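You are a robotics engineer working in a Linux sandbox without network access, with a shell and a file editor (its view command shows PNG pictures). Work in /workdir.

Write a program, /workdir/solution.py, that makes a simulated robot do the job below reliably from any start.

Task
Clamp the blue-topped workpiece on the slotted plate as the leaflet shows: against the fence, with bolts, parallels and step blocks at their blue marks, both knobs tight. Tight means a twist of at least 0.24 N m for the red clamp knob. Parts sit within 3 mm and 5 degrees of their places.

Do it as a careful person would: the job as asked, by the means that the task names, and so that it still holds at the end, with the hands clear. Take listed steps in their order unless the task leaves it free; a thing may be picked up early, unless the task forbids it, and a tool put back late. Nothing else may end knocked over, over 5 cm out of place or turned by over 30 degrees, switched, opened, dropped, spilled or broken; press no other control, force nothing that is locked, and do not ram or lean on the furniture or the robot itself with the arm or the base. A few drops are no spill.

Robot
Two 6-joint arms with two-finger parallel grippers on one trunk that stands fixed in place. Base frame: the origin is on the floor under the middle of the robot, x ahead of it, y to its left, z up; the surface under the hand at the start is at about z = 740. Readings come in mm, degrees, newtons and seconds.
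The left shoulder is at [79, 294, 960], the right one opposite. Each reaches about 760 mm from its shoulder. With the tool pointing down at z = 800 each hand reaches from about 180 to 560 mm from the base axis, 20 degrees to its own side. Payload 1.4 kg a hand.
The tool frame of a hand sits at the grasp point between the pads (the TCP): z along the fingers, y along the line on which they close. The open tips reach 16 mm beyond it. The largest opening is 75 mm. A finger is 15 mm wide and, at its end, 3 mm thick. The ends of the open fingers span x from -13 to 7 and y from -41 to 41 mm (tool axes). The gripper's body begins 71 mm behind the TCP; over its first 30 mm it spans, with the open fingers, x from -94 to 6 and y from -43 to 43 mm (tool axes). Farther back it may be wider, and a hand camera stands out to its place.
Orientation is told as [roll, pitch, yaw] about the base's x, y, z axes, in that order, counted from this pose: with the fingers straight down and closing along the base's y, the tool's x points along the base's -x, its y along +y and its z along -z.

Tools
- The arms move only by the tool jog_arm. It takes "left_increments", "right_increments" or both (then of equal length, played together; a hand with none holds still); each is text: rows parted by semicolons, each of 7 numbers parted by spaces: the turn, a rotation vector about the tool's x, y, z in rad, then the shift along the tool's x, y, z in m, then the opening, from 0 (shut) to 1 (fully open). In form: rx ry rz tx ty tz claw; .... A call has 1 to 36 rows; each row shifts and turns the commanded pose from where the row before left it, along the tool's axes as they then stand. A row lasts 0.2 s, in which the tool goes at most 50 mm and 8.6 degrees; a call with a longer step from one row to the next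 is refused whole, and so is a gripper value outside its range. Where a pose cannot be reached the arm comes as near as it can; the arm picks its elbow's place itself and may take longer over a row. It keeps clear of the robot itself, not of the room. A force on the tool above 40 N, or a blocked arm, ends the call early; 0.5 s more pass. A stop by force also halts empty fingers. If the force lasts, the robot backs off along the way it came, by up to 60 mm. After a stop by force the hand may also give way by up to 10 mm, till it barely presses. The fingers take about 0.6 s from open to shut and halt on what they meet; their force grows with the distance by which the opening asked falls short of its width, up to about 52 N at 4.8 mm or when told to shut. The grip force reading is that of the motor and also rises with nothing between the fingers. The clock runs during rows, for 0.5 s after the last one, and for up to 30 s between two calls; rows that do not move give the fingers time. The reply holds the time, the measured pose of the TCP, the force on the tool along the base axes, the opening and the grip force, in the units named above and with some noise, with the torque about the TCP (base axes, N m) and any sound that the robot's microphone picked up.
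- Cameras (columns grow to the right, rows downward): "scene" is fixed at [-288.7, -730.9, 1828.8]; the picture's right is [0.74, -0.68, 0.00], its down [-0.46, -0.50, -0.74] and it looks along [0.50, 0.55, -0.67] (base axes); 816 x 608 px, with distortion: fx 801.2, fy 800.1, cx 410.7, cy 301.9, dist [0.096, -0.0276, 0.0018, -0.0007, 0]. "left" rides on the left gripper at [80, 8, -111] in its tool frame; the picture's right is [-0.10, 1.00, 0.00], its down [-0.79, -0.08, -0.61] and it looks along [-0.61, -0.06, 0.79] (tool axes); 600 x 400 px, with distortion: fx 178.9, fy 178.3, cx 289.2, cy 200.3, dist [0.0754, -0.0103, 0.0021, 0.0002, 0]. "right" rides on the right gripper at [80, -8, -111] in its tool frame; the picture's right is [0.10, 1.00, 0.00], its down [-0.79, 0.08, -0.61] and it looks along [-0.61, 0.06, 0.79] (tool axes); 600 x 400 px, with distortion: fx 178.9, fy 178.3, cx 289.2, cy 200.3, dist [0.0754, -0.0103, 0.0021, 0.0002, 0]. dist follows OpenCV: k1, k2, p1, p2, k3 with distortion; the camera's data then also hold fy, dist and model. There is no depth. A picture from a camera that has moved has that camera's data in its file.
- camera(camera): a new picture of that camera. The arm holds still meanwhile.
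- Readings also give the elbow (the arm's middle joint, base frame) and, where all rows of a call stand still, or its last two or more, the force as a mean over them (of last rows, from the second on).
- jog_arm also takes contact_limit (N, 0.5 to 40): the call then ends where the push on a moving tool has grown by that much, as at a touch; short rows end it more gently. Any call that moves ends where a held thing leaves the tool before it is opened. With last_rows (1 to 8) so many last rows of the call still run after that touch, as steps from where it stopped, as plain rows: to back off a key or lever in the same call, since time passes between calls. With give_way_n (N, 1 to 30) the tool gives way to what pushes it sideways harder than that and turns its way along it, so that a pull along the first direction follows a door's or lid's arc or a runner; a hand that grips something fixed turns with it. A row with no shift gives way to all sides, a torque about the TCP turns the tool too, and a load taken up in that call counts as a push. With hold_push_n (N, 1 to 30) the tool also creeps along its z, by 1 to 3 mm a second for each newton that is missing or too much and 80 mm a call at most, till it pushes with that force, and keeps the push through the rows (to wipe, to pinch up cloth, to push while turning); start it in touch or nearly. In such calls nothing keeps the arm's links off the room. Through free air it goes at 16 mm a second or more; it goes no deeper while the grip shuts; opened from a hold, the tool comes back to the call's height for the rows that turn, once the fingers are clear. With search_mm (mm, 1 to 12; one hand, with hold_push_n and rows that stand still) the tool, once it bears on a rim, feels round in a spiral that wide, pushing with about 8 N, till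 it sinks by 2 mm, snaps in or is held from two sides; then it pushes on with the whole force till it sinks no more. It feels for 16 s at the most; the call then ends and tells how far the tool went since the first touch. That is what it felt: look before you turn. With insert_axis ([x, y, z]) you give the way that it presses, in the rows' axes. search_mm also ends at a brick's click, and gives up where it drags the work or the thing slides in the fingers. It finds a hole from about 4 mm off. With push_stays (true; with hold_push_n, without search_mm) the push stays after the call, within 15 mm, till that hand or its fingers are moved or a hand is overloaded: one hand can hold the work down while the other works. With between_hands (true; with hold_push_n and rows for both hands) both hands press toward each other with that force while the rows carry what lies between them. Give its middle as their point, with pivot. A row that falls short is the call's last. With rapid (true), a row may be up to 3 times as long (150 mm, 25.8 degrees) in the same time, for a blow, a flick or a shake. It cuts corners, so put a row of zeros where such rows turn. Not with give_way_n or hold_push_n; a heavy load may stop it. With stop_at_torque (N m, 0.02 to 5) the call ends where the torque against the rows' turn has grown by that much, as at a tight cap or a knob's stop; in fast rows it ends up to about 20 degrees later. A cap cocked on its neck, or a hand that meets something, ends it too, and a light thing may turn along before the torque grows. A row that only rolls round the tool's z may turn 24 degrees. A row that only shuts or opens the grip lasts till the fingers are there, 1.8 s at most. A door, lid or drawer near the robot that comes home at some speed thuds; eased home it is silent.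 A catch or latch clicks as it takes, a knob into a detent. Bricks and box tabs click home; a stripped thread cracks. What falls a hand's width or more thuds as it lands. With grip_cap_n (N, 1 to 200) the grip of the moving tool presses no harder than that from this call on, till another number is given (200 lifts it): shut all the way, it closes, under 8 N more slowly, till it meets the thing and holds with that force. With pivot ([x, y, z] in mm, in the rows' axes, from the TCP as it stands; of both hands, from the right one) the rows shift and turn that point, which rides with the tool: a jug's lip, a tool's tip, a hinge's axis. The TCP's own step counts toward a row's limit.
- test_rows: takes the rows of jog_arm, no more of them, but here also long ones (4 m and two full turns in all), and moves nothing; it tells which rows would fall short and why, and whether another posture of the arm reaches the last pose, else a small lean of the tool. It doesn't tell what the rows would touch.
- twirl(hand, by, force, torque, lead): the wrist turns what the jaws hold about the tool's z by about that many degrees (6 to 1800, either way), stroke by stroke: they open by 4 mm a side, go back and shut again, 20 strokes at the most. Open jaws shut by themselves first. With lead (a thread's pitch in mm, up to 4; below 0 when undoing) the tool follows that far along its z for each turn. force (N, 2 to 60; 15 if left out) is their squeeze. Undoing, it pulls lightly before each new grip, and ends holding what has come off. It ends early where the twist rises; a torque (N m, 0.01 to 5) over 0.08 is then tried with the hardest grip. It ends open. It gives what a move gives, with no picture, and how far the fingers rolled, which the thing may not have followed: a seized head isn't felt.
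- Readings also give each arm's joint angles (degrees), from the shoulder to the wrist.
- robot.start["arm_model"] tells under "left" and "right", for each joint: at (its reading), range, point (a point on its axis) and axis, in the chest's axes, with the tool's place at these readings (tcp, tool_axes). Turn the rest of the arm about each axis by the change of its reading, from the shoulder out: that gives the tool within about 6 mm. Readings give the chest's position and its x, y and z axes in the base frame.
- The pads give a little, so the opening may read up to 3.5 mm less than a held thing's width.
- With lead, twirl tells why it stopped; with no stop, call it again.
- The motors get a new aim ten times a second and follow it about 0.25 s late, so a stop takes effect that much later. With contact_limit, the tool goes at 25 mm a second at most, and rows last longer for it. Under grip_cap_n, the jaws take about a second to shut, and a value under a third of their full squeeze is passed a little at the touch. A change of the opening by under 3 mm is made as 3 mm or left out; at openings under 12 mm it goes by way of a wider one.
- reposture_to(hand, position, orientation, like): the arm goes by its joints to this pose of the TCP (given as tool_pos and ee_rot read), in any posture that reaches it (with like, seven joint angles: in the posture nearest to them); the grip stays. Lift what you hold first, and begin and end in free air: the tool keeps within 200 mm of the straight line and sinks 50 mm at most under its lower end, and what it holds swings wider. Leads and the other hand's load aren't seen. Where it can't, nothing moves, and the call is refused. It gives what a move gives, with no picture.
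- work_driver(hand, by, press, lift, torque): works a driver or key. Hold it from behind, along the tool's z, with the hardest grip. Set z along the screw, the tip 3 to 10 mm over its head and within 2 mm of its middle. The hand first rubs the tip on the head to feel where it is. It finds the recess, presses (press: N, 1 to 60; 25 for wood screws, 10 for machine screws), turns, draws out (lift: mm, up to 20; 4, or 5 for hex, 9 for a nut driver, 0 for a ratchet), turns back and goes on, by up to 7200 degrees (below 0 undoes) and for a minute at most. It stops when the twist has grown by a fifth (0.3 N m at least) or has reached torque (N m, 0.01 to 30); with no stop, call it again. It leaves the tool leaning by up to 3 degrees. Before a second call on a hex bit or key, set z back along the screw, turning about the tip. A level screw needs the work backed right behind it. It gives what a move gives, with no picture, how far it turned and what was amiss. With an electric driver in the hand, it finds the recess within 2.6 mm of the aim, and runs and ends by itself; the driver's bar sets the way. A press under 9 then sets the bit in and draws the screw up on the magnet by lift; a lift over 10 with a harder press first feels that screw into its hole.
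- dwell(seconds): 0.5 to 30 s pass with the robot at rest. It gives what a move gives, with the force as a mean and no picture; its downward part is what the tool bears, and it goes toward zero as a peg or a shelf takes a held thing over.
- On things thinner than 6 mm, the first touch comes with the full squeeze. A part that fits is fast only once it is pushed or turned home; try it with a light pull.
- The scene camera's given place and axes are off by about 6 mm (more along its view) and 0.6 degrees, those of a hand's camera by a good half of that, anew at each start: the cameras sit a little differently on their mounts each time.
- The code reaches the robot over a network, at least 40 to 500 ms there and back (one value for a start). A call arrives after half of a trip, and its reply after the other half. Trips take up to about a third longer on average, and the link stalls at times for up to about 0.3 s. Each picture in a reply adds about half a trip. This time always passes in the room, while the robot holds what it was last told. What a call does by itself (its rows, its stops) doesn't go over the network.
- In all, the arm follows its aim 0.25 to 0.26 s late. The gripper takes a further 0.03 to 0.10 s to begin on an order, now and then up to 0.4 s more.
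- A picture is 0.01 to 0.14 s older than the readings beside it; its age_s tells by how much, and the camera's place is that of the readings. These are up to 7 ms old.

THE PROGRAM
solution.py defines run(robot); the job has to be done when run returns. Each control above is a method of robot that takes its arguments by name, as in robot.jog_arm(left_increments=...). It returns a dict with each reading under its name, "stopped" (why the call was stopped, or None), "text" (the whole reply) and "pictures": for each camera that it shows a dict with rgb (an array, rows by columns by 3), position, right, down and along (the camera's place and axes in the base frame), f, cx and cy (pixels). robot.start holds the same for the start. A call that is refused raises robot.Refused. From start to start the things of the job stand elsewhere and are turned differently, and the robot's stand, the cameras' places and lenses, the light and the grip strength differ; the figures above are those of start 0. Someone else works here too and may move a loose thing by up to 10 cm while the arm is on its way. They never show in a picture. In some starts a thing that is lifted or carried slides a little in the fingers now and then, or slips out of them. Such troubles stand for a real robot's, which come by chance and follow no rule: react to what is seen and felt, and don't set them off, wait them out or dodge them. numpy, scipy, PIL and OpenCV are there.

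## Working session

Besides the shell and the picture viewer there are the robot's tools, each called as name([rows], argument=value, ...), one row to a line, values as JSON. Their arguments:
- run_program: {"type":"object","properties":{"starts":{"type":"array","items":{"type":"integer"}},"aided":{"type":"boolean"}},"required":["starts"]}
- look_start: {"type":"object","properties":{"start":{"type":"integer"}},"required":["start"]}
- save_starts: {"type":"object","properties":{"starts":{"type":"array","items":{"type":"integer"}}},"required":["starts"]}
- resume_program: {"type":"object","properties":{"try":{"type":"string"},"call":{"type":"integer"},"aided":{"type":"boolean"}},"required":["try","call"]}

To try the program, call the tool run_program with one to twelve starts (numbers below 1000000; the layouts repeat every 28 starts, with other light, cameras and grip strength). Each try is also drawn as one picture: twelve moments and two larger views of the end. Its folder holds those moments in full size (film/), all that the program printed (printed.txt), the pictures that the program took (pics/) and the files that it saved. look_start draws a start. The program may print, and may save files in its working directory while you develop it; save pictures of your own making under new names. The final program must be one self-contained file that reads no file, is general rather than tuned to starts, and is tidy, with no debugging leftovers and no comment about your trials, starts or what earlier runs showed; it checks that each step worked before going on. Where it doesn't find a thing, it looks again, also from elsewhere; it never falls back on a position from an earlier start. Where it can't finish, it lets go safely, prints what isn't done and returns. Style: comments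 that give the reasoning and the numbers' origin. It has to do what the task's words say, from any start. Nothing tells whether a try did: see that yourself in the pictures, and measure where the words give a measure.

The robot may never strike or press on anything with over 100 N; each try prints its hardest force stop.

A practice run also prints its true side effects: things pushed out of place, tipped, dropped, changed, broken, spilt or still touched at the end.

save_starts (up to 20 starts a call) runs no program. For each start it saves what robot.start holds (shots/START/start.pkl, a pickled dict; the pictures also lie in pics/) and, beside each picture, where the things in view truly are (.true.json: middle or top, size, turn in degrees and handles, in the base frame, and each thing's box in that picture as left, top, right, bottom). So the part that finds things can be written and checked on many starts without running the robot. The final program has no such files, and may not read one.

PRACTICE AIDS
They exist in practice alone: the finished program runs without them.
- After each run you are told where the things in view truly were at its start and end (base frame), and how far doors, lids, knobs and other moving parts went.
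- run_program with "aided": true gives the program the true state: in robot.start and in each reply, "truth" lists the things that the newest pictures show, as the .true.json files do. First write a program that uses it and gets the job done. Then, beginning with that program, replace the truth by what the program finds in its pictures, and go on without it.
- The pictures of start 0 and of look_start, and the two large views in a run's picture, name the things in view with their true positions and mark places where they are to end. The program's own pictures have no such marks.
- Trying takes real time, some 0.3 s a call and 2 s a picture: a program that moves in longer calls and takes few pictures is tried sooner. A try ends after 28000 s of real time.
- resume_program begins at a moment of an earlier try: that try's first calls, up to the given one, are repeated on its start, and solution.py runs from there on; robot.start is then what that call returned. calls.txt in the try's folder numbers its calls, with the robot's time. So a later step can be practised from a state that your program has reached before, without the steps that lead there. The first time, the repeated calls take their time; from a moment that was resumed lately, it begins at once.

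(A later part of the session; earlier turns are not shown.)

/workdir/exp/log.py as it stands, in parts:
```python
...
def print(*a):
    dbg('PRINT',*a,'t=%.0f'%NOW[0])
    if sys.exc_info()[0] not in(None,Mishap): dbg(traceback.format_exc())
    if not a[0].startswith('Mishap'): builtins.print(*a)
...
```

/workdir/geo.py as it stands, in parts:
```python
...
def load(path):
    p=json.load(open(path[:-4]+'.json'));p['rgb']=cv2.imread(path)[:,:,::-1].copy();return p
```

```bash
cd /workdir && python - <<'E'
import json
for t in json.load(open('shots/4/pics/000_scene.true.json'))['things']:
    if 'block' in t['name']: print(t)
E
grep -E "sightings step block" runs/039_start60/dbg.txt | head -3 | cut -c1-220;  awk '/STEP step block 1/{f=1} /DONE step block 1/{f=0} f' runs/039_start60/dbg.txt | grep -E "sightings step|inspect|PRINT" | cut -c1-200 | head -34; sed -n '/^class Kind/,/^class Thing/p' src/35_parts.py
```

```text
{'name': 'tall step block', 'centre': [518.0, 260.0, 762.0], 'size': [45.0, 25.0, 45.0], 'yaw': 134.0, 'tilt': 0, 'foot_top_z': [740.0, 785.0], 'box': [291, 375, 315, 413]}
{'name': 'tall step block', 'centre': [701.0, 373.0, 762.0], 'size': [45.0, 25.0, 45.0], 'yaw': -20.0, 'tilt': 0, 'foot_top_z': [740.0, 785.0], 'box': [105, 371, 145, 420]}
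   sightings step block [24, 25, 26] 0.67+0.76 [304. 283.  -8.] | 0.74+0.38 [119. 169.  -8.] | 0.68+0.31 [145. 254. -27.] | 0.60+0.33 [ 21. 221. -26.]
   sightings step block [27, 28] 0.19+0.22 [ 124. -255.   -5.] | 0.24+0.22 [ 134. -277.    0.]
   sightings step block [59, 60] 0.31+0.10 [-128.  -25.  -10.] | 0.23+0.10 [-126.  -17.  -27.]
   sightings step block [192, 193] 0.36+0.51 [302. 283.  -9.] | 0.36+0.06 [298. 292. -23.] | 0.28+0.07 [298. 275. -25.] | 0.19+0.04 [286. 289.  -7.]
  inspect step block None  cpu 83
   sightings step block [194, 195, 196] 0.57+0.38 [303. 284.  -8.] | 0.54+0.23 [308. 280. -26.] | 0.49+0.13 [292. 274. -19.] | 0.45+0.06 [150. 286.  -8.]
   sightings step block [197, 198] 0.38+0.39 [301. 284.  -8.] | 0.46+0.06 [286. 300. -18.] | 0.41+0.07 [303. 292. -23.]
  inspect step block None  cpu 87
   sightings step block [199, 200, 201] 0.47+0.34 [302. 283.  -7.] | 0.38+0.07 [159. 273. -17.] | 0.29+0.07 [148. 280.  -7.] | 0.35+0.07 [292. 294. -25.]
   sightings step block [209, 210, 211] 0.55+0.25 [144. 248.  -8.] | 0.45+0.06 [293. 286.  -7.] | 0.48+0.12 [299. 275. -18.] | 0.37+0.21 [  90. -471.  -22.]
   sightings step block [212, 213] 0.23+0.14 [147. 251.   4.]
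  inspect step block None  cpu 96
   sightings step block [224, 225, 226] 0.54+0.32 [145. 251.  -8.] | 0.55+0.17 [ 25. 237.  -8.] | 0.50+0.12 [ 23. 214.  -7.] | 0.57+0.28 [309. 281. -27.]
   sightings step block [227, 228] 0.40+0.22 [143. 246.  -7.]
  inspect step block None  cpu 105
PRINT Mishap: a step block was not found. t=1269
   sightings step block [236, 237, 238] 0.55+0.20 [ 20. 213.  -6.] | 0.57+0.17 [143. 246.  -8.] | 0.47+0.24 [ 20. 239.  -6.] | 0.60+0.10 [300. 292. -18.]
   sightings step block [239, 240] 0.48+0.22 [ 20. 213.  -7.]
  inspect step block None  cpu 113
   sightings step block [251, 252, 253] 0.57+0.25 [144. 245.  -9.] | 0.59+0.25 [307. 279. -26.] | 0.50+0.33 [-210.  114.   -6.] | 0.47+0.07 [295. 274.  -5.]
   sightings step block [254, 255] 
  inspect step block None  cpu 121
   sightings step block [263, 264, 265] 0.54+0.19 [143. 246.  -8.] | 0.52+0.13 [ 19. 238. -10.] | 0.49+0.21 [303. 283.  -9.] | 0.52+0.22 [305. 281. -26.]
   sightings step block [266, 267] 
  inspect step block None  cpu 129
   sightings step block [278, 279, 280] 0.63+0.32 [309. 281. -27.] | 0.56+0.28 [144. 245.  -8.] | 0.58+0.19 [290. 273. -17.] | 0.48+0.24 [300. 282.  -6.]
   sightings step block [281, 282] 0.45+0.36 [143. 245.  -8.]
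  inspect step block (142.4 245.4 -30.0 yaw 80.2 tilt 0.0) err [-158.6  -37.6    0.5] yaw 100 cpu 138
PRINT Mishap: the fingers missed a step block. t=1576
   sightings step block [285, 286] 0.50+0.10 [136. 263. -16.]
  inspect step block None  cpu 140
   sightings step block [287, 288] 0.19+0.06 [132. 267.  -7.]
  inspect step block None  cpu 142
   sightings step block [289, 290, 291] 0.39+0.23 [-2. 55. 26.] | 0.49+0.15 [303. 287. -23.] | 0.47+0.07 [291. 280.  -7.] | 0.43+0.07 [292. 300. -18.]
   sightings step block [292, 293, 294] 0.50+0.18 [ 23. 235.  -7.] | 0.51+0.14 [303. 289.  -7.] | 0.50+0.12 [291. 279.  -8.] | 0.28+0.31 [ 74. 120.  -6.]
   sightings step block [295, 296] 0.43+0.22 [ 21. 240.  -7.]
  inspect step block None  cpu 149
class Kind:
    """What all parts of one sort share.

    `symmetry` lists the poses that leave it the same and `rests` its other stable attitudes.
    `painted` are the pieces that show in its `paint`; bare steel mirrors the table in its
    sides, so where none are given only the face that lies uppermost counts. `shiny` are bright
    pieces that tell its ends apart. `faces`, if given, are the only directions from which it
    shows enough edges to be measured.
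    """

    def __init__(self, name, solid, paint, painted, symmetry, rests, pinches, shiny=(), faces=None):
        self.name, self.solid, self.paint, self.painted = name, solid, paint, painted
        self.symmetry, self.pinches, self.shiny, self.faces = symmetry, pinches, shiny, faces
        self.round = len(symmetry) >= 8  # its turn about its own axis does not matter
        self.skin = solid.skin(4)
        self.rests = [self.set_down(rest) for rest in [np.eye(4)] + rests]

    def set_down(self, attitude):
        """The attitude with its lowest point at z = 0 and its middle over the origin."""
        x, y, _ = apply(attitude, self.solid.middle[None])[0]
        return shift(-x, -y, -self.solid.lowest(attitude)) @ attitude

    def levelled(self, pose):
        """The pose turned about its middle into the nearest stable attitude, and by what angle."""
        ups = (np.array(self.rests)[:, None] @ self.symmetry)[..., Z, :3].reshape(-1, 3)
        up = ups[(ups @ pose[Z, :3]).argmax()]
        angle = np.degrees(np.arccos(min(up @ pose[Z, :3], 1)))
        tilt = twist(np.r_[0, 0, 0, angle * unit(np.cross(up, pose[Z, :3]))])
        return pose @ about(self.solid.middle, tilt), angle

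    def patch(self, pose):
        if self.painted:
            return self.painted
        height = apply(pose, self.solid.corners)[:, 2]
        return [self.solid.corners[height > np.median(height)]]

    def middle(self, pose):
        return (pose @ np.r_[self.solid.middle, 1])[..., :3]

    def gap(self, pose, other):
        """The least twist, about the part's middle, from `pose` to `other` or its equals."""
        centre = shift(*self.solid.middle)
        gaps = untwist(inv(pose @ centre) @ other @ self.symmetry @ centre)
        return gaps[norm(gaps, axis=1).argmin()] * [1, 1, 1, 1, 1, not self.round]

    def matches(self, pose, others):
        """How many of the other poses are much the same as `pose`."""
        return sum(norm(self.gap(pose, other)) < 8 for other in others)


class Thing:
```

```bash
cd /workdir && ls && wc -l src/* && cat src/35_parts.py
```

```text
build.py
cal1.py
cal2.py
cal3.py
dbg.txt
dev.py
drift.py
drift2.py
ds.py
ed.py
exp
fin.py
fing1.py
geo.py
holds.py
kin.py
lib0.py
mis.sh
mont.py
pics
plot.py
ql.py
rect.py
resume.py
runs
shots
sl.sh
solution.py
src
start0
sv.py
t_alias.py
t_asg.py
t_asg2.py
t_bolt.py
t_close.py
t_crowd.py
t_ent.py
t_find.py
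t_fing.py
t_fing2.py
t_fric.py
t_inplace.py
t_insp.py
t_knob.py
t_load.py
t_one.py
t_org.py
t_plan.py
t_rev.py
t_slide.py
tab.py
td.py
tmp
tv.py
vis0.py
   124 src/10_geometry.py
   126 src/20_solids.py
    93 src/30_models.py
   272 src/35_parts.py
   167 src/40_vision.py
   256 src/45_finder.py
   328 src/50_arm.py
   121 src/60_bench.py
   201 src/70_rig.py
   156 src/75_scout.py
   179 src/80_planner.py
   297 src/85_handler.py
   102 src/87_winder.py
   244 src/90_job.py
  2666 total


# ---------------------------------------------------------------- colours
# Pictures are compared with the table's brown: `red` and `blue` are the logarithms of these
# channels over the green one, `light` is that of green, and all three are zero on the table.
# Each paint tells from 0 to 1 how well a colour fits; the ramps lie between the measured
# colours of table and parts.

def log_colour(rgb):
    r, g, b = np.moveaxis(np.log(rgb + 4), -1, 0)
    return np.stack([r - g, b - g, g], -1)


def ramp(value, low, high):
    return ((value - low) / (high - low)).clip(0, 1)


def grey(red, blue, light):
    return ramp(blue - red, 0.12, 0.3) * ramp(blue, 0.7, 0.45) * ramp(red, -0.5, -0.38)


def black(red, blue, light):
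    shade = ramp(light, -0.7, -1.0) * ramp(red, 0.3, 0.15) * ramp(red, -0.5, -0.38)
    return np.maximum(grey(red, blue, light) * ramp(light, 0.3, -0.1), shade)


def steel(red, blue, light):
    return grey(red, blue, light) * ramp(light, -0.25, 0.05)


def bright_steel(red, blue, light):
    return steel(red, blue, light) * ramp(blue - red, 0.24, 0.36)


def blue_or_steel(red, blue, light):
    return np.maximum(ramp(blue, 0.35, 0.6), 0.7 * steel(red, blue, light))


def knob_red(red, blue, light):
    return ramp(red, 0.2, 0.45)


def fence_green(red, blue, light):
    return ramp(red, -0.3, -0.42) * ramp(blue, 0.4, 0.25)


def not_table(red, blue, light):
    return ramp(np.hypot(red, blue) + ramp(abs(light), 0.8, 1.2), 0.14, 0.24)


# ---------------------------------------------------------------- the parts
# A part's frame has its origin in the middle of its foot and z up, as it is built in.
# All sizes were measured in close pictures.

def turns(count):
    return turn(Z, np.arange(count) * 360 / count)


class Pinch:
    """Two opposite faces: `frame` lies midway with y across them, `faces` are (x0, x1, z0, z1)."""

    def __init__(self, frame, width, *faces):
        self.frame, self.width, self.faces = frame, width, np.array(faces, float)


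class Kind:
    """What all parts of one sort share.

    `symmetry` lists the poses that leave it the same and `rests` its other stable attitudes.
    `painted` are the pieces that show in its `paint`; bare steel mirrors the table in its
    sides, so where none are given only the face that lies uppermost counts. `shiny` are bright
    pieces that tell its ends apart. `faces`, if given, are the only directions from which it
    shows enough edges to be measured.
    """

    def __init__(self, name, solid, paint, painted, symmetry, rests, pinches, shiny=(), faces=None):
        self.name, self.solid, self.paint, self.painted = name, solid, paint, painted
        self.symmetry, self.pinches, self.shiny, self.faces = symmetry, pinches, shiny, faces
        self.round = len(symmetry) >= 8  # its turn about its own axis does not matter
        self.skin = solid.skin(4)
        self.rests = [self.set_down(rest) for rest in [np.eye(4)] + rests]

    def set_down(self, attitude):
        """The attitude with its lowest point at z = 0 and its middle over the origin."""
        x, y, _ = apply(attitude, self.solid.middle[None])[0]
        return shift(-x, -y, -self.solid.lowest(attitude)) @ attitude

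    def levelled(self, pose):
        """The pose turned about its middle into the nearest stable attitude, and by what angle."""
        ups = (np.array(self.rests)[:, None] @ self.symmetry)[..., Z, :3].reshape(-1, 3)
        up = ups[(ups @ pose[Z, :3]).argmax()]
        angle = np.degrees(np.arccos(min(up @ pose[Z, :3], 1)))
        tilt = twist(np.r_[0, 0, 0, angle * unit(np.cross(up, pose[Z, :3]))])
        return pose @ about(self.solid.middle, tilt), angle

    def patch(self, pose):
        if self.painted:
            return self.painted
        height = apply(pose, self.solid.corners)[:, 2]
        return [self.solid.corners[height > np.median(height)]]

    def middle(self, pose):
        return (pose @ np.r_[self.solid.middle, 1])[..., :3]

    def gap(self, pose, other):
        """The least twist, about the part's middle, from `pose` to `other` or its equals."""
        centre = shift(*self.solid.middle)
        gaps = untwist(inv(pose @ centre) @ other @ self.symmetry @ centre)
        return gaps[norm(gaps, axis=1).argmin()] * [1, 1, 1, 1, 1, not self.round]

    def matches(self, pose, others):
        """How many of the other poses are much the same as `pose`."""
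        return sum(norm(self.gap(pose, other)) < 8 for other in others)


class Thing:
    def __init__(self, kind, pose=None):
        self.kind, self.pose = kind, pose  # no pose: it is not found, or it is in a hand
        self.goal = None  # where it is to be built in, once that is settled
        self.last_known = None  # its pose when the fingers were last at it
        self.not_at = []  # the poses at which it has been missed

    @property
    def middle(self):
        return self.kind.middle(self.pose)

    def near_goal(self):
        return (self.pose is not None and self.goal is not None
                and norm((self.middle - self.kind.middle(self.goal))[:2]) < 15)

    def error(self):
        """How far it is off its goal, in mm or in twice as many degrees."""
        gap = self.kind.gap(self.pose, self.goal)
        return max(norm(gap[:3]), norm(gap[3:]) / 2)

    def nearly_placed(self):
        """Whether it stands on the right support, the right way round, and just needs shifting."""
        return self.near_goal() and self.error() < 8 and abs(self.middle - self.kind.middle(self.goal))[Z] < 2.5

    def overlaps(self, other):
        """Whether another part, as it was sighted, would reach well into this one."""
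        depth = self.kind.solid.distance(apply(inv(self.pose) @ other.pose, other.kind.skin))
        return (depth < -2).mean() > 0.04 or norm(self.middle - other.middle) < 9


ACROSS_X, ACROSS_Y, ACROSS_Z = turn(Z, 90), np.eye(4), turn(X, 90)
WHITE = np.array([0.33, 0.33, 0.33])


def workpiece():
    marks = Marks().add(circle(1, 20, sides=4) @ [[29.2, 24.2, 0], [-29.2, 24.2, 0], [0, 0, 1]],
                        (-0.5, -0.5, 1), closed=True)
    for line in ([(-27, 0, 20), (27, 0, 20)], [(0, -22, 20), (0, 22, 20)]):
        marks.add(line, (0.5, 0.5, 0), stroke=True)
    return Kind("workpiece", Solid(box(-30, 30, -25, 25, 0, 20), marks=marks), blue_or_steel, None,
                turns(2), [turn(X, 90), turn(Y, 90), turn(X, 180)],
                [Pinch(ACROSS_Y, 50, (-30, 30, 0, 20)), Pinch(ACROSS_X, 60, (-25, 25, 0, 20)),
                 Pinch(shift(z=10) @ ACROSS_Z, 20, (-30, 30, -25, 25))])


def parallel():
    over = shift(z=16) @ turn(X, 180)
    return Kind("parallel", Solid(box(-5, 5, -35, 35, 0, 16)), steel, None,
                np.vstack([turns(2), turns(2) @ over]), [turn(Y, 90)],
                [Pinch(ACROSS_X, 10, (-35, 35, 0, 16)), Pinch(ACROSS_Y, 70, (-5, 5, 0, 16)),
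                 Pinch(shift(z=8) @ ACROSS_Z, 16, (-5, 5, -35, 35))])


def step_block():
    steps = [(9 * i - 22.5, 22.5, 9 * i, 9 * i + 9) for i in range(5)]
    slabs = [box(x0, x1, -12.5, 12.5, z0, z1) for x0, x1, z0, z1 in steps]
    lengthwise = [Pinch(shift((x0 + x1) / 2) @ ACROSS_X, x1 - x0, (-12.5, 12.5, z0, z1))
                  for x0, x1, z0, z1 in steps[2:]]
    # Lying on its back, the block has the same shape as standing.
    on_back = shift(z=22.5) @ twist(np.r_[0, 0, 0, unit(np.array([1, 0, -1])) * 180]) @ shift(z=-22.5)
    return Kind("step block", Solid(*slabs), black, slabs, np.array([np.eye(4), on_back]),
                [turn(X, 90), turn(Y, -135)], [Pinch(ACROSS_Y, 25, *steps), *lengthwise],
                faces=unit(np.array([(-1, 0, 1), (0, 1, 0), (0, -1, 0)])))


def strap():
    nose = np.vstack([box(-35, -21, -12, 12, 0, 5), box(-27, -21, -12, 12, 10, 10)])
    pieces = [nose, box(5, 35, -12, 12, 0, 10), box(-21, 5, 4.75, 12, 0, 10),
              box(-21, 5, -12, -4.75, 0, 10)]
    return Kind("strap", Solid(*pieces), black, pieces, turns(1),
                [turn(X, 180), turn(X, 90), turn(X, -90), turn(Y, 90)],
                [Pinch(ACROSS_Y, 24, (-30, 35, 0, 10)), Pinch(ACROSS_X, 70, (-12, 12, 0, 5)),
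                 Pinch(shift(z=5) @ ACROSS_Z, 10, (5, 35, -12, 12))])


def fence():
    body = box(-28, 28, -7, 7, 10, 38)
    pins = [np.vstack([circle(2.6, 0, x, sides=12), rod(3.9, 1.5, 10, x, sides=12)])
            for x in (-PIN_Y, PIN_Y)]
    return Kind("fence", Solid(body, *pins), fence_green, [body], turns(2),
                [turn(X, 90), turn(Y, 90), turn(X, 180)],
                [Pinch(ACROSS_Y, 14, (-28, 28, 10, 38)), Pinch(ACROSS_X, 56, (-7, 7, 10, 38))], pins)


def bolt():
    head = box(-11, 11, -8.5, 8.5, 0, 5.5)
    shank = np.vstack([rod(4, 5.5, 77, sides=12), circle(3, 78, sides=12)])
    thread = Marks(1.5).add(circle(4.1, 48, sides=12), WHITE, closed=True)
    return Kind("bolt", Solid(head, shank, marks=thread), black, [head, rod(4, 5.5, 48)], turns(2),
                [turn(X, 93.6), turn(Y, 95.6)],
                [Pinch(frame, 8, (-3, 3, 15, 72)) for frame in turns(8)[:4]], [rod(4, 48, 78)])


def washer():
    hole = Marks(1.5).add(circle(4.5, 4), closed=True).add(circle(4.5, 0), closed=True)
    over = shift(z=4) @ turn(X, 180)
    return Kind("washer", Solid(rod(11, 0, 4, sides=24), marks=hole), bright_steel, None,
                np.vstack([turns(24), turns(24) @ over]), [], [Pinch(ACROSS_Y, 22, (-4, 4, 0, 4))])


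def knob():
    half = np.array([(16, 0.6), (15.1, 2.2), (12.9, 5.35)])
    outline = np.vstack([half * signs for signs in grid([1, -1], [1, -1])])
    pair = np.vstack([np.c_[outline * scale, np.full(len(outline), z)]
                      for scale, z in ((1, 8), (1, 18.5), (0.91, 20))])
    lobes = list(apply(turns(8)[:4], pair))
    marks = Marks(1.5).add(circle(7, 20), (0, 0.5, 0.5), closed=True)
    marks.add(circle(4, 20), -WHITE, closed=True).add(circle(4, 0), WHITE, closed=True)
    flat = turn(Z, 22.5)
    return Kind("knob", Solid(*lobes, rod(9, 0, 8), marks=marks), knob_red, lobes, turns(8),
                [turn(X, 180), turn(X, 90) @ flat, turn(X, 49) @ flat],
                [Pinch(flat, 29.8, (-6, 6, 8, 18.5)), Pinch(ACROSS_Y, 31.5, (-5, 5, 8, 18.5))])


def bearing_cap():
    """Another job's part, which is easily taken for the fence."""
    body, holes = box(-28, 28, -8.5, 8.5, 0, 12), Marks(1.5)
    for x in (-20, 20):
        holes.add(circle(3, 12, x, sides=12), -WHITE, closed=True)
    return Kind("bearing cap", Solid(body, marks=holes), fence_green, [body], turns(2), [], [])


WORKPIECE, PARALLEL, BLOCK, STRAP = workpiece(), parallel(), step_block(), strap()
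FENCE, BOLT, WASHER, KNOB, CAP = fence(), bolt(), washer(), knob(), bearing_cap()


# ---------------------------------------------------------------- fixtures

def kit_board():
    """The wooden board with sockets for the bolts, sleeves, and pegs for the washers."""
    pieces = [box(-150, 150, -62, 62, 0, 8)]
    for side in (1, -1):
        for wall in (box(-13.3, -9.3, -16, 16, 8, 20), box(-9.3, 9.3, -16, -12, 8, 20)):
            pieces += list(apply(shift(110, 34 * side) @ turns(2), wall))
        pieces += [rod(8.5, 8, 20, 35, 18 * side, 8), rod(7, 8, 17, -40, 34 * side, 8)]
    return Solid(*pieces)


def slotted_plate():
    half = [box(-70, 70, RIM_Y, 142, SLOT_FLOOR, 0), box(RIM_X, 70, -RIM_Y, RIM_Y, SLOT_FLOOR, 0),
            box(SLOT_HALF, RIM_X, -LAND_END, LAND_END, SLOT_FLOOR, 0),
            box(-17, 17, 142, 172, TABLE, -10)]  # the last is the tab that holds it to the table
    return Solid(box(-70, 70, -142, 142, TABLE, SLOT_FLOOR),
                 *[piece for original in half for piece in apply(turns(2), original)])


BOARD = kit_board()
BOARD_PLACES = {BOLT: [shift(110, y, 8) @ turn(Z, 90) for y in (34, -34)],
                WASHER: [shift(-40, y, 17) for y in (34, -34)]}
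# The leaflet leans back by 30 degrees on a wedge; it is given 6 mm to spare.
LEAFLET = Solid(np.vstack([box(-6, 175, -224, 224, 0, 0), box(150, 175, -224, 224, 275, 275)]))
# Until the bench is surveyed, the hands keep out of the room in which the leaflet may stand,
# and above the bolts, which are the tallest parts.
LEAFLET_ZONE = Solid(LEAFLET.corners * [1, 1.3, 1] + [175, -20, TABLE])
TALL_ZONE = Solid(box(TABLE_FRONT, 330, TABLE_RIGHT, TABLE_LEFT, TABLE, TABLE + 86))
BEAM = Solid(box(-150, 152, -410, 410, 780, 862))  # it carries the arms; base frame
PLATE = slotted_plate()
```

```bash
cd /workdir && cat src/75_scout.py
```

```text
# ---------------------------------------------------------------- finding the parts

class Scout:
    """Finds the parts and keeps track of them."""

    # Table points that together show each arm's half of the bench; more for a second round.
    TOURS = [{1: [(-140, 40), (-130, 230), (0, 280), (185, 265), (140, 70)],
              -1: [(-140, -120), (-140, -310), (-20, -280), (110, -290), (100, -170)]},
             {1: [(-120, 140), (-60, 320), (60, 200), (100, 320), (230, 290), (120, 0)],
              -1: [(-120, -30), (-80, -220), (-100, -400), (30, -390), (30, -210), (190, -330),
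                   (130, -90)]}]
    # True parts score 1.0 to 1.7 from close by and a little less from afar; chance gives up to 0.8.
    LIKELY, SURE, CLEAR = 0.65, 0.9, 1.1

    def __init__(self, rig):
        self.rig, self.bench = rig, rig.bench

    def tour(self, arm, number):
        return [view for x, y in self.TOURS[number % 2][arm.side]
                for view in self.rig.look(arm, (x, y, TABLE), 230, radius=90)]

    def survey(self):
        """Calibrate the arms and find the fixtures and the parts."""
        bench, views = self.bench, []
        for arm in self.rig.arms:
            self.rig.calibrate(arm)
            views += self.tour(arm, 0)
        bench.fixtures[LEAFLET] = find_leaflet(views)
        del bench.zones[LEAFLET_ZONE]
        board = find_board(views)
        if board.support > 0.3:
            bench.fixtures[BOARD] = board.pose
        # What is found masks its place for the rest, so the clearest sightings go first. Before
        # all come the bolts, whose shiny ends look like other parts lying behind them.
        self.assign(views, bench.missing(BOLT), self.SURE)
        self.assign(views, bench.missing(), self.CLEAR)
        self.assign(views, bench.missing(), self.LIKELY)
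        if bench.missing():
            views += self.tour(self.rig.arms[1], 1) + self.tour(self.rig.arms[0], 1)
            self.assign(views, bench.missing(), self.LIKELY)
        bench.chart(views)
        del bench.zones[TALL_ZONE]
        bench.begun = True

    def sightings(self, views, kind, centre, half, spots, but, expected=()):
        """Sightings round a point, scored also by where they lie; `but` are the things sought."""
        fixtures, others = self.bench.fixtures, self.bench.solids(but)
        seats = [fixtures[BOARD] @ place for place in BOARD_PLACES.get(kind, []) if BOARD in fixtures]
        seats = [pose for pose in seats if norm((kind.middle(pose) - centre)[:2]) < half]
        found = find(views, kind, self.bench.ground(centre, half), others, spots, expected, seats)
        missed = [pose for thing in but if thing.kind is kind for pose in thing.not_at]
        for s in found:
            s.score -= 0.2 * max(kind.matches(s.pose, missed) - 1, 0)
            # A piece of something bigger can look like a part; so can the leaflet's margin.
            s.score -= 0.8 * ramp(crowding(s.views, kind, s.pose, others), 0.25, 0.65)
            s.score -= 0.5 * (LEAFLET.distance(apply(inv(fixtures[LEAFLET]), s.middle[None]))[0] < 3)
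            # The plate's lands and rim look just like a parallel, and on them it hardly shows.
            if kind is PARALLEL and (abs(s.middle[:2]) < [75, 147]).all():
                s.score += 0.3 if kind.matches(s.pose, expected) else -9
        found.sort(key=lambda s: -s.score)
        return [s for s in found if not any(
            t.overlaps(s) for t in self.bench.things if t.pose is not None and t not in but)]

    def assign(self, views, things, least, centre=np.zeros(3), half=500):
        """Give the things the best sightings round a point."""
        missing, seen = list(things), []
        if any(thing.kind is FENCE for thing in things):
            missing += [Thing(CAP), Thing(CAP)]
        kinds = dict.fromkeys(thing.kind for thing in missing)
        found = [s for kind in kinds for s in self.sightings(views, kind, centre, half, 11, things)]
        for sighting in found:
            # Far from the plate lie the other jobs' parts, some of which look much alike.
            sighting.score -= max(norm(sighting.middle) - 400, 0) / 300
        for sighting in sorted(found, key=lambda s: -s.score):
            takers = [thing for thing in missing if thing.kind is sighting.kind]
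            if takers and sighting.score > least and not any(t.overlaps(sighting) for t in seen):
                takers[0].pose = sighting.pose
                missing.remove(takers[0])
                seen.append(takers[0])

    def views_of(self, point, distance, radius, count, avoid=()):
        """Views of a point from different sides, by the nearer arm if it can."""
        views = []
        for arm in sorted(self.rig.arms, key=lambda arm: norm(arm.shoulder - point)):
            while len(views) < count:
                more = self.rig.look(arm, point, distance, radius=radius, tilt=35, avoid=[*views, *avoid])
                if not more:
                    break
                views += more
        if not views:
            raise Mishap("neither arm can get a view of a part")
        return views

    def inspect(self, thing, sure, tried):
        """Look closely at where a thing should be, and renew its pose; None if it is not there.
        The views are unlike those in `tried`, to which they are added."""
        kind, centre = thing.kind, thing.middle
        views = self.views_of(centre, 140, kind.solid.radius, 2, tried[-4:])
        tried += views
        expected = [thing.pose, thing.goal] if thing.near_goal() else [thing.pose]
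        found = self.sightings(views, kind, centre, 35, 2, [thing], expected)
        # Its own shadow can score as well as a black part, so where it is expected comes first.
        best = max((s for s in found if s.score > sure), default=None,
                   key=lambda s: s.score + 0.4 * kind.matches(s.pose, expected[:1]))
        thing.pose = best and best.pose
        if thing.pose is not None and not thing.near_goal():
            self.ground(thing, views)
        for rival in (STRAP, BLOCK, CAP):
            if thing.pose is not None and rival.paint is kind.paint and rival is not kind:
                if any(s.score > best.score and thing.overlaps(s)
                       for s in self.sightings(views, rival, thing.middle, 25, 1, [thing])):
                    thing.pose = None

    def ground(self, thing, views):
        """Pictures tell height only to 2 or 3 mm, so a part that near a support is set on it."""
        levels = np.array([TABLE, TABLE + 8, 0] + [TABLE + 17] * (thing.kind is WASHER))
        gaps = levels - thing.kind.solid.lowest(thing.pose)
        if abs(gaps).min() < 3.5:
            pose = raised(thing.pose, gaps[abs(gaps).argmin()])
            thing.pose = Fit(views, thing.kind.solid, pose, flat_doubt(pose, 2, 1, 0.1),
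                             self.bench.solids([thing])).pose

    def review(self, things, sideways=1.5, height=0.15):
        """Measure built-in parts, whose height is known, from two sides; returns whether they
        all show as they should."""
        middle = np.mean([thing.middle for thing in things], 0)
        radius = max(norm(thing.middle - middle) + thing.kind.solid.radius for thing in things)
        views, sound = self.views_of(middle, max(130, 2.5 * radius), radius, 2), True
        for thing in things:
            near, far = (Fit(views, thing.kind.solid, thing.pose, flat_doubt(thing.pose, doubt, 2, height),
                             self.bench.solids([thing])) for doubt in (sideways, 4.5))
            fit = far if far.merit > 1.2 * near.merit else near
            thing.pose = fit.pose
            sound &= fit.support > 0.3 or fit.count < 30  # a true fit has 0.4 to 0.8
        return sound

    def locate(self, thing):
        """Make sure of a thing's pose; if it has gone, search round its place and then all over."""
        last = thing.last_known if thing.last_known is not None else thing.pose
        centre, tried = None if last is None else thing.kind.middle(last), []
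        for attempt in range(6):
            if attempt == 1 and thing.last_known is not None:
                thing.pose = thing.last_known
            elif attempt in (2, 3) and last is not None:
                views = self.views_of(centre * [1, 1, 0] + [0, 0, TABLE], 120 + 50 * attempt, 90, 3)
                self.assign(views, [thing], self.LIKELY, centre, 150)
            elif attempt > 1:
                views = [view for arm in self.rig.arms for view in self.tour(arm, attempt)]
                self.assign(views, [thing], self.LIKELY)
            if thing.pose is not None:
                self.inspect(thing, self.SURE - 0.035 * attempt, tried)
            if thing.pose is not None:
                return
        raise Mishap(f"a {thing.kind.name} was not found")
```

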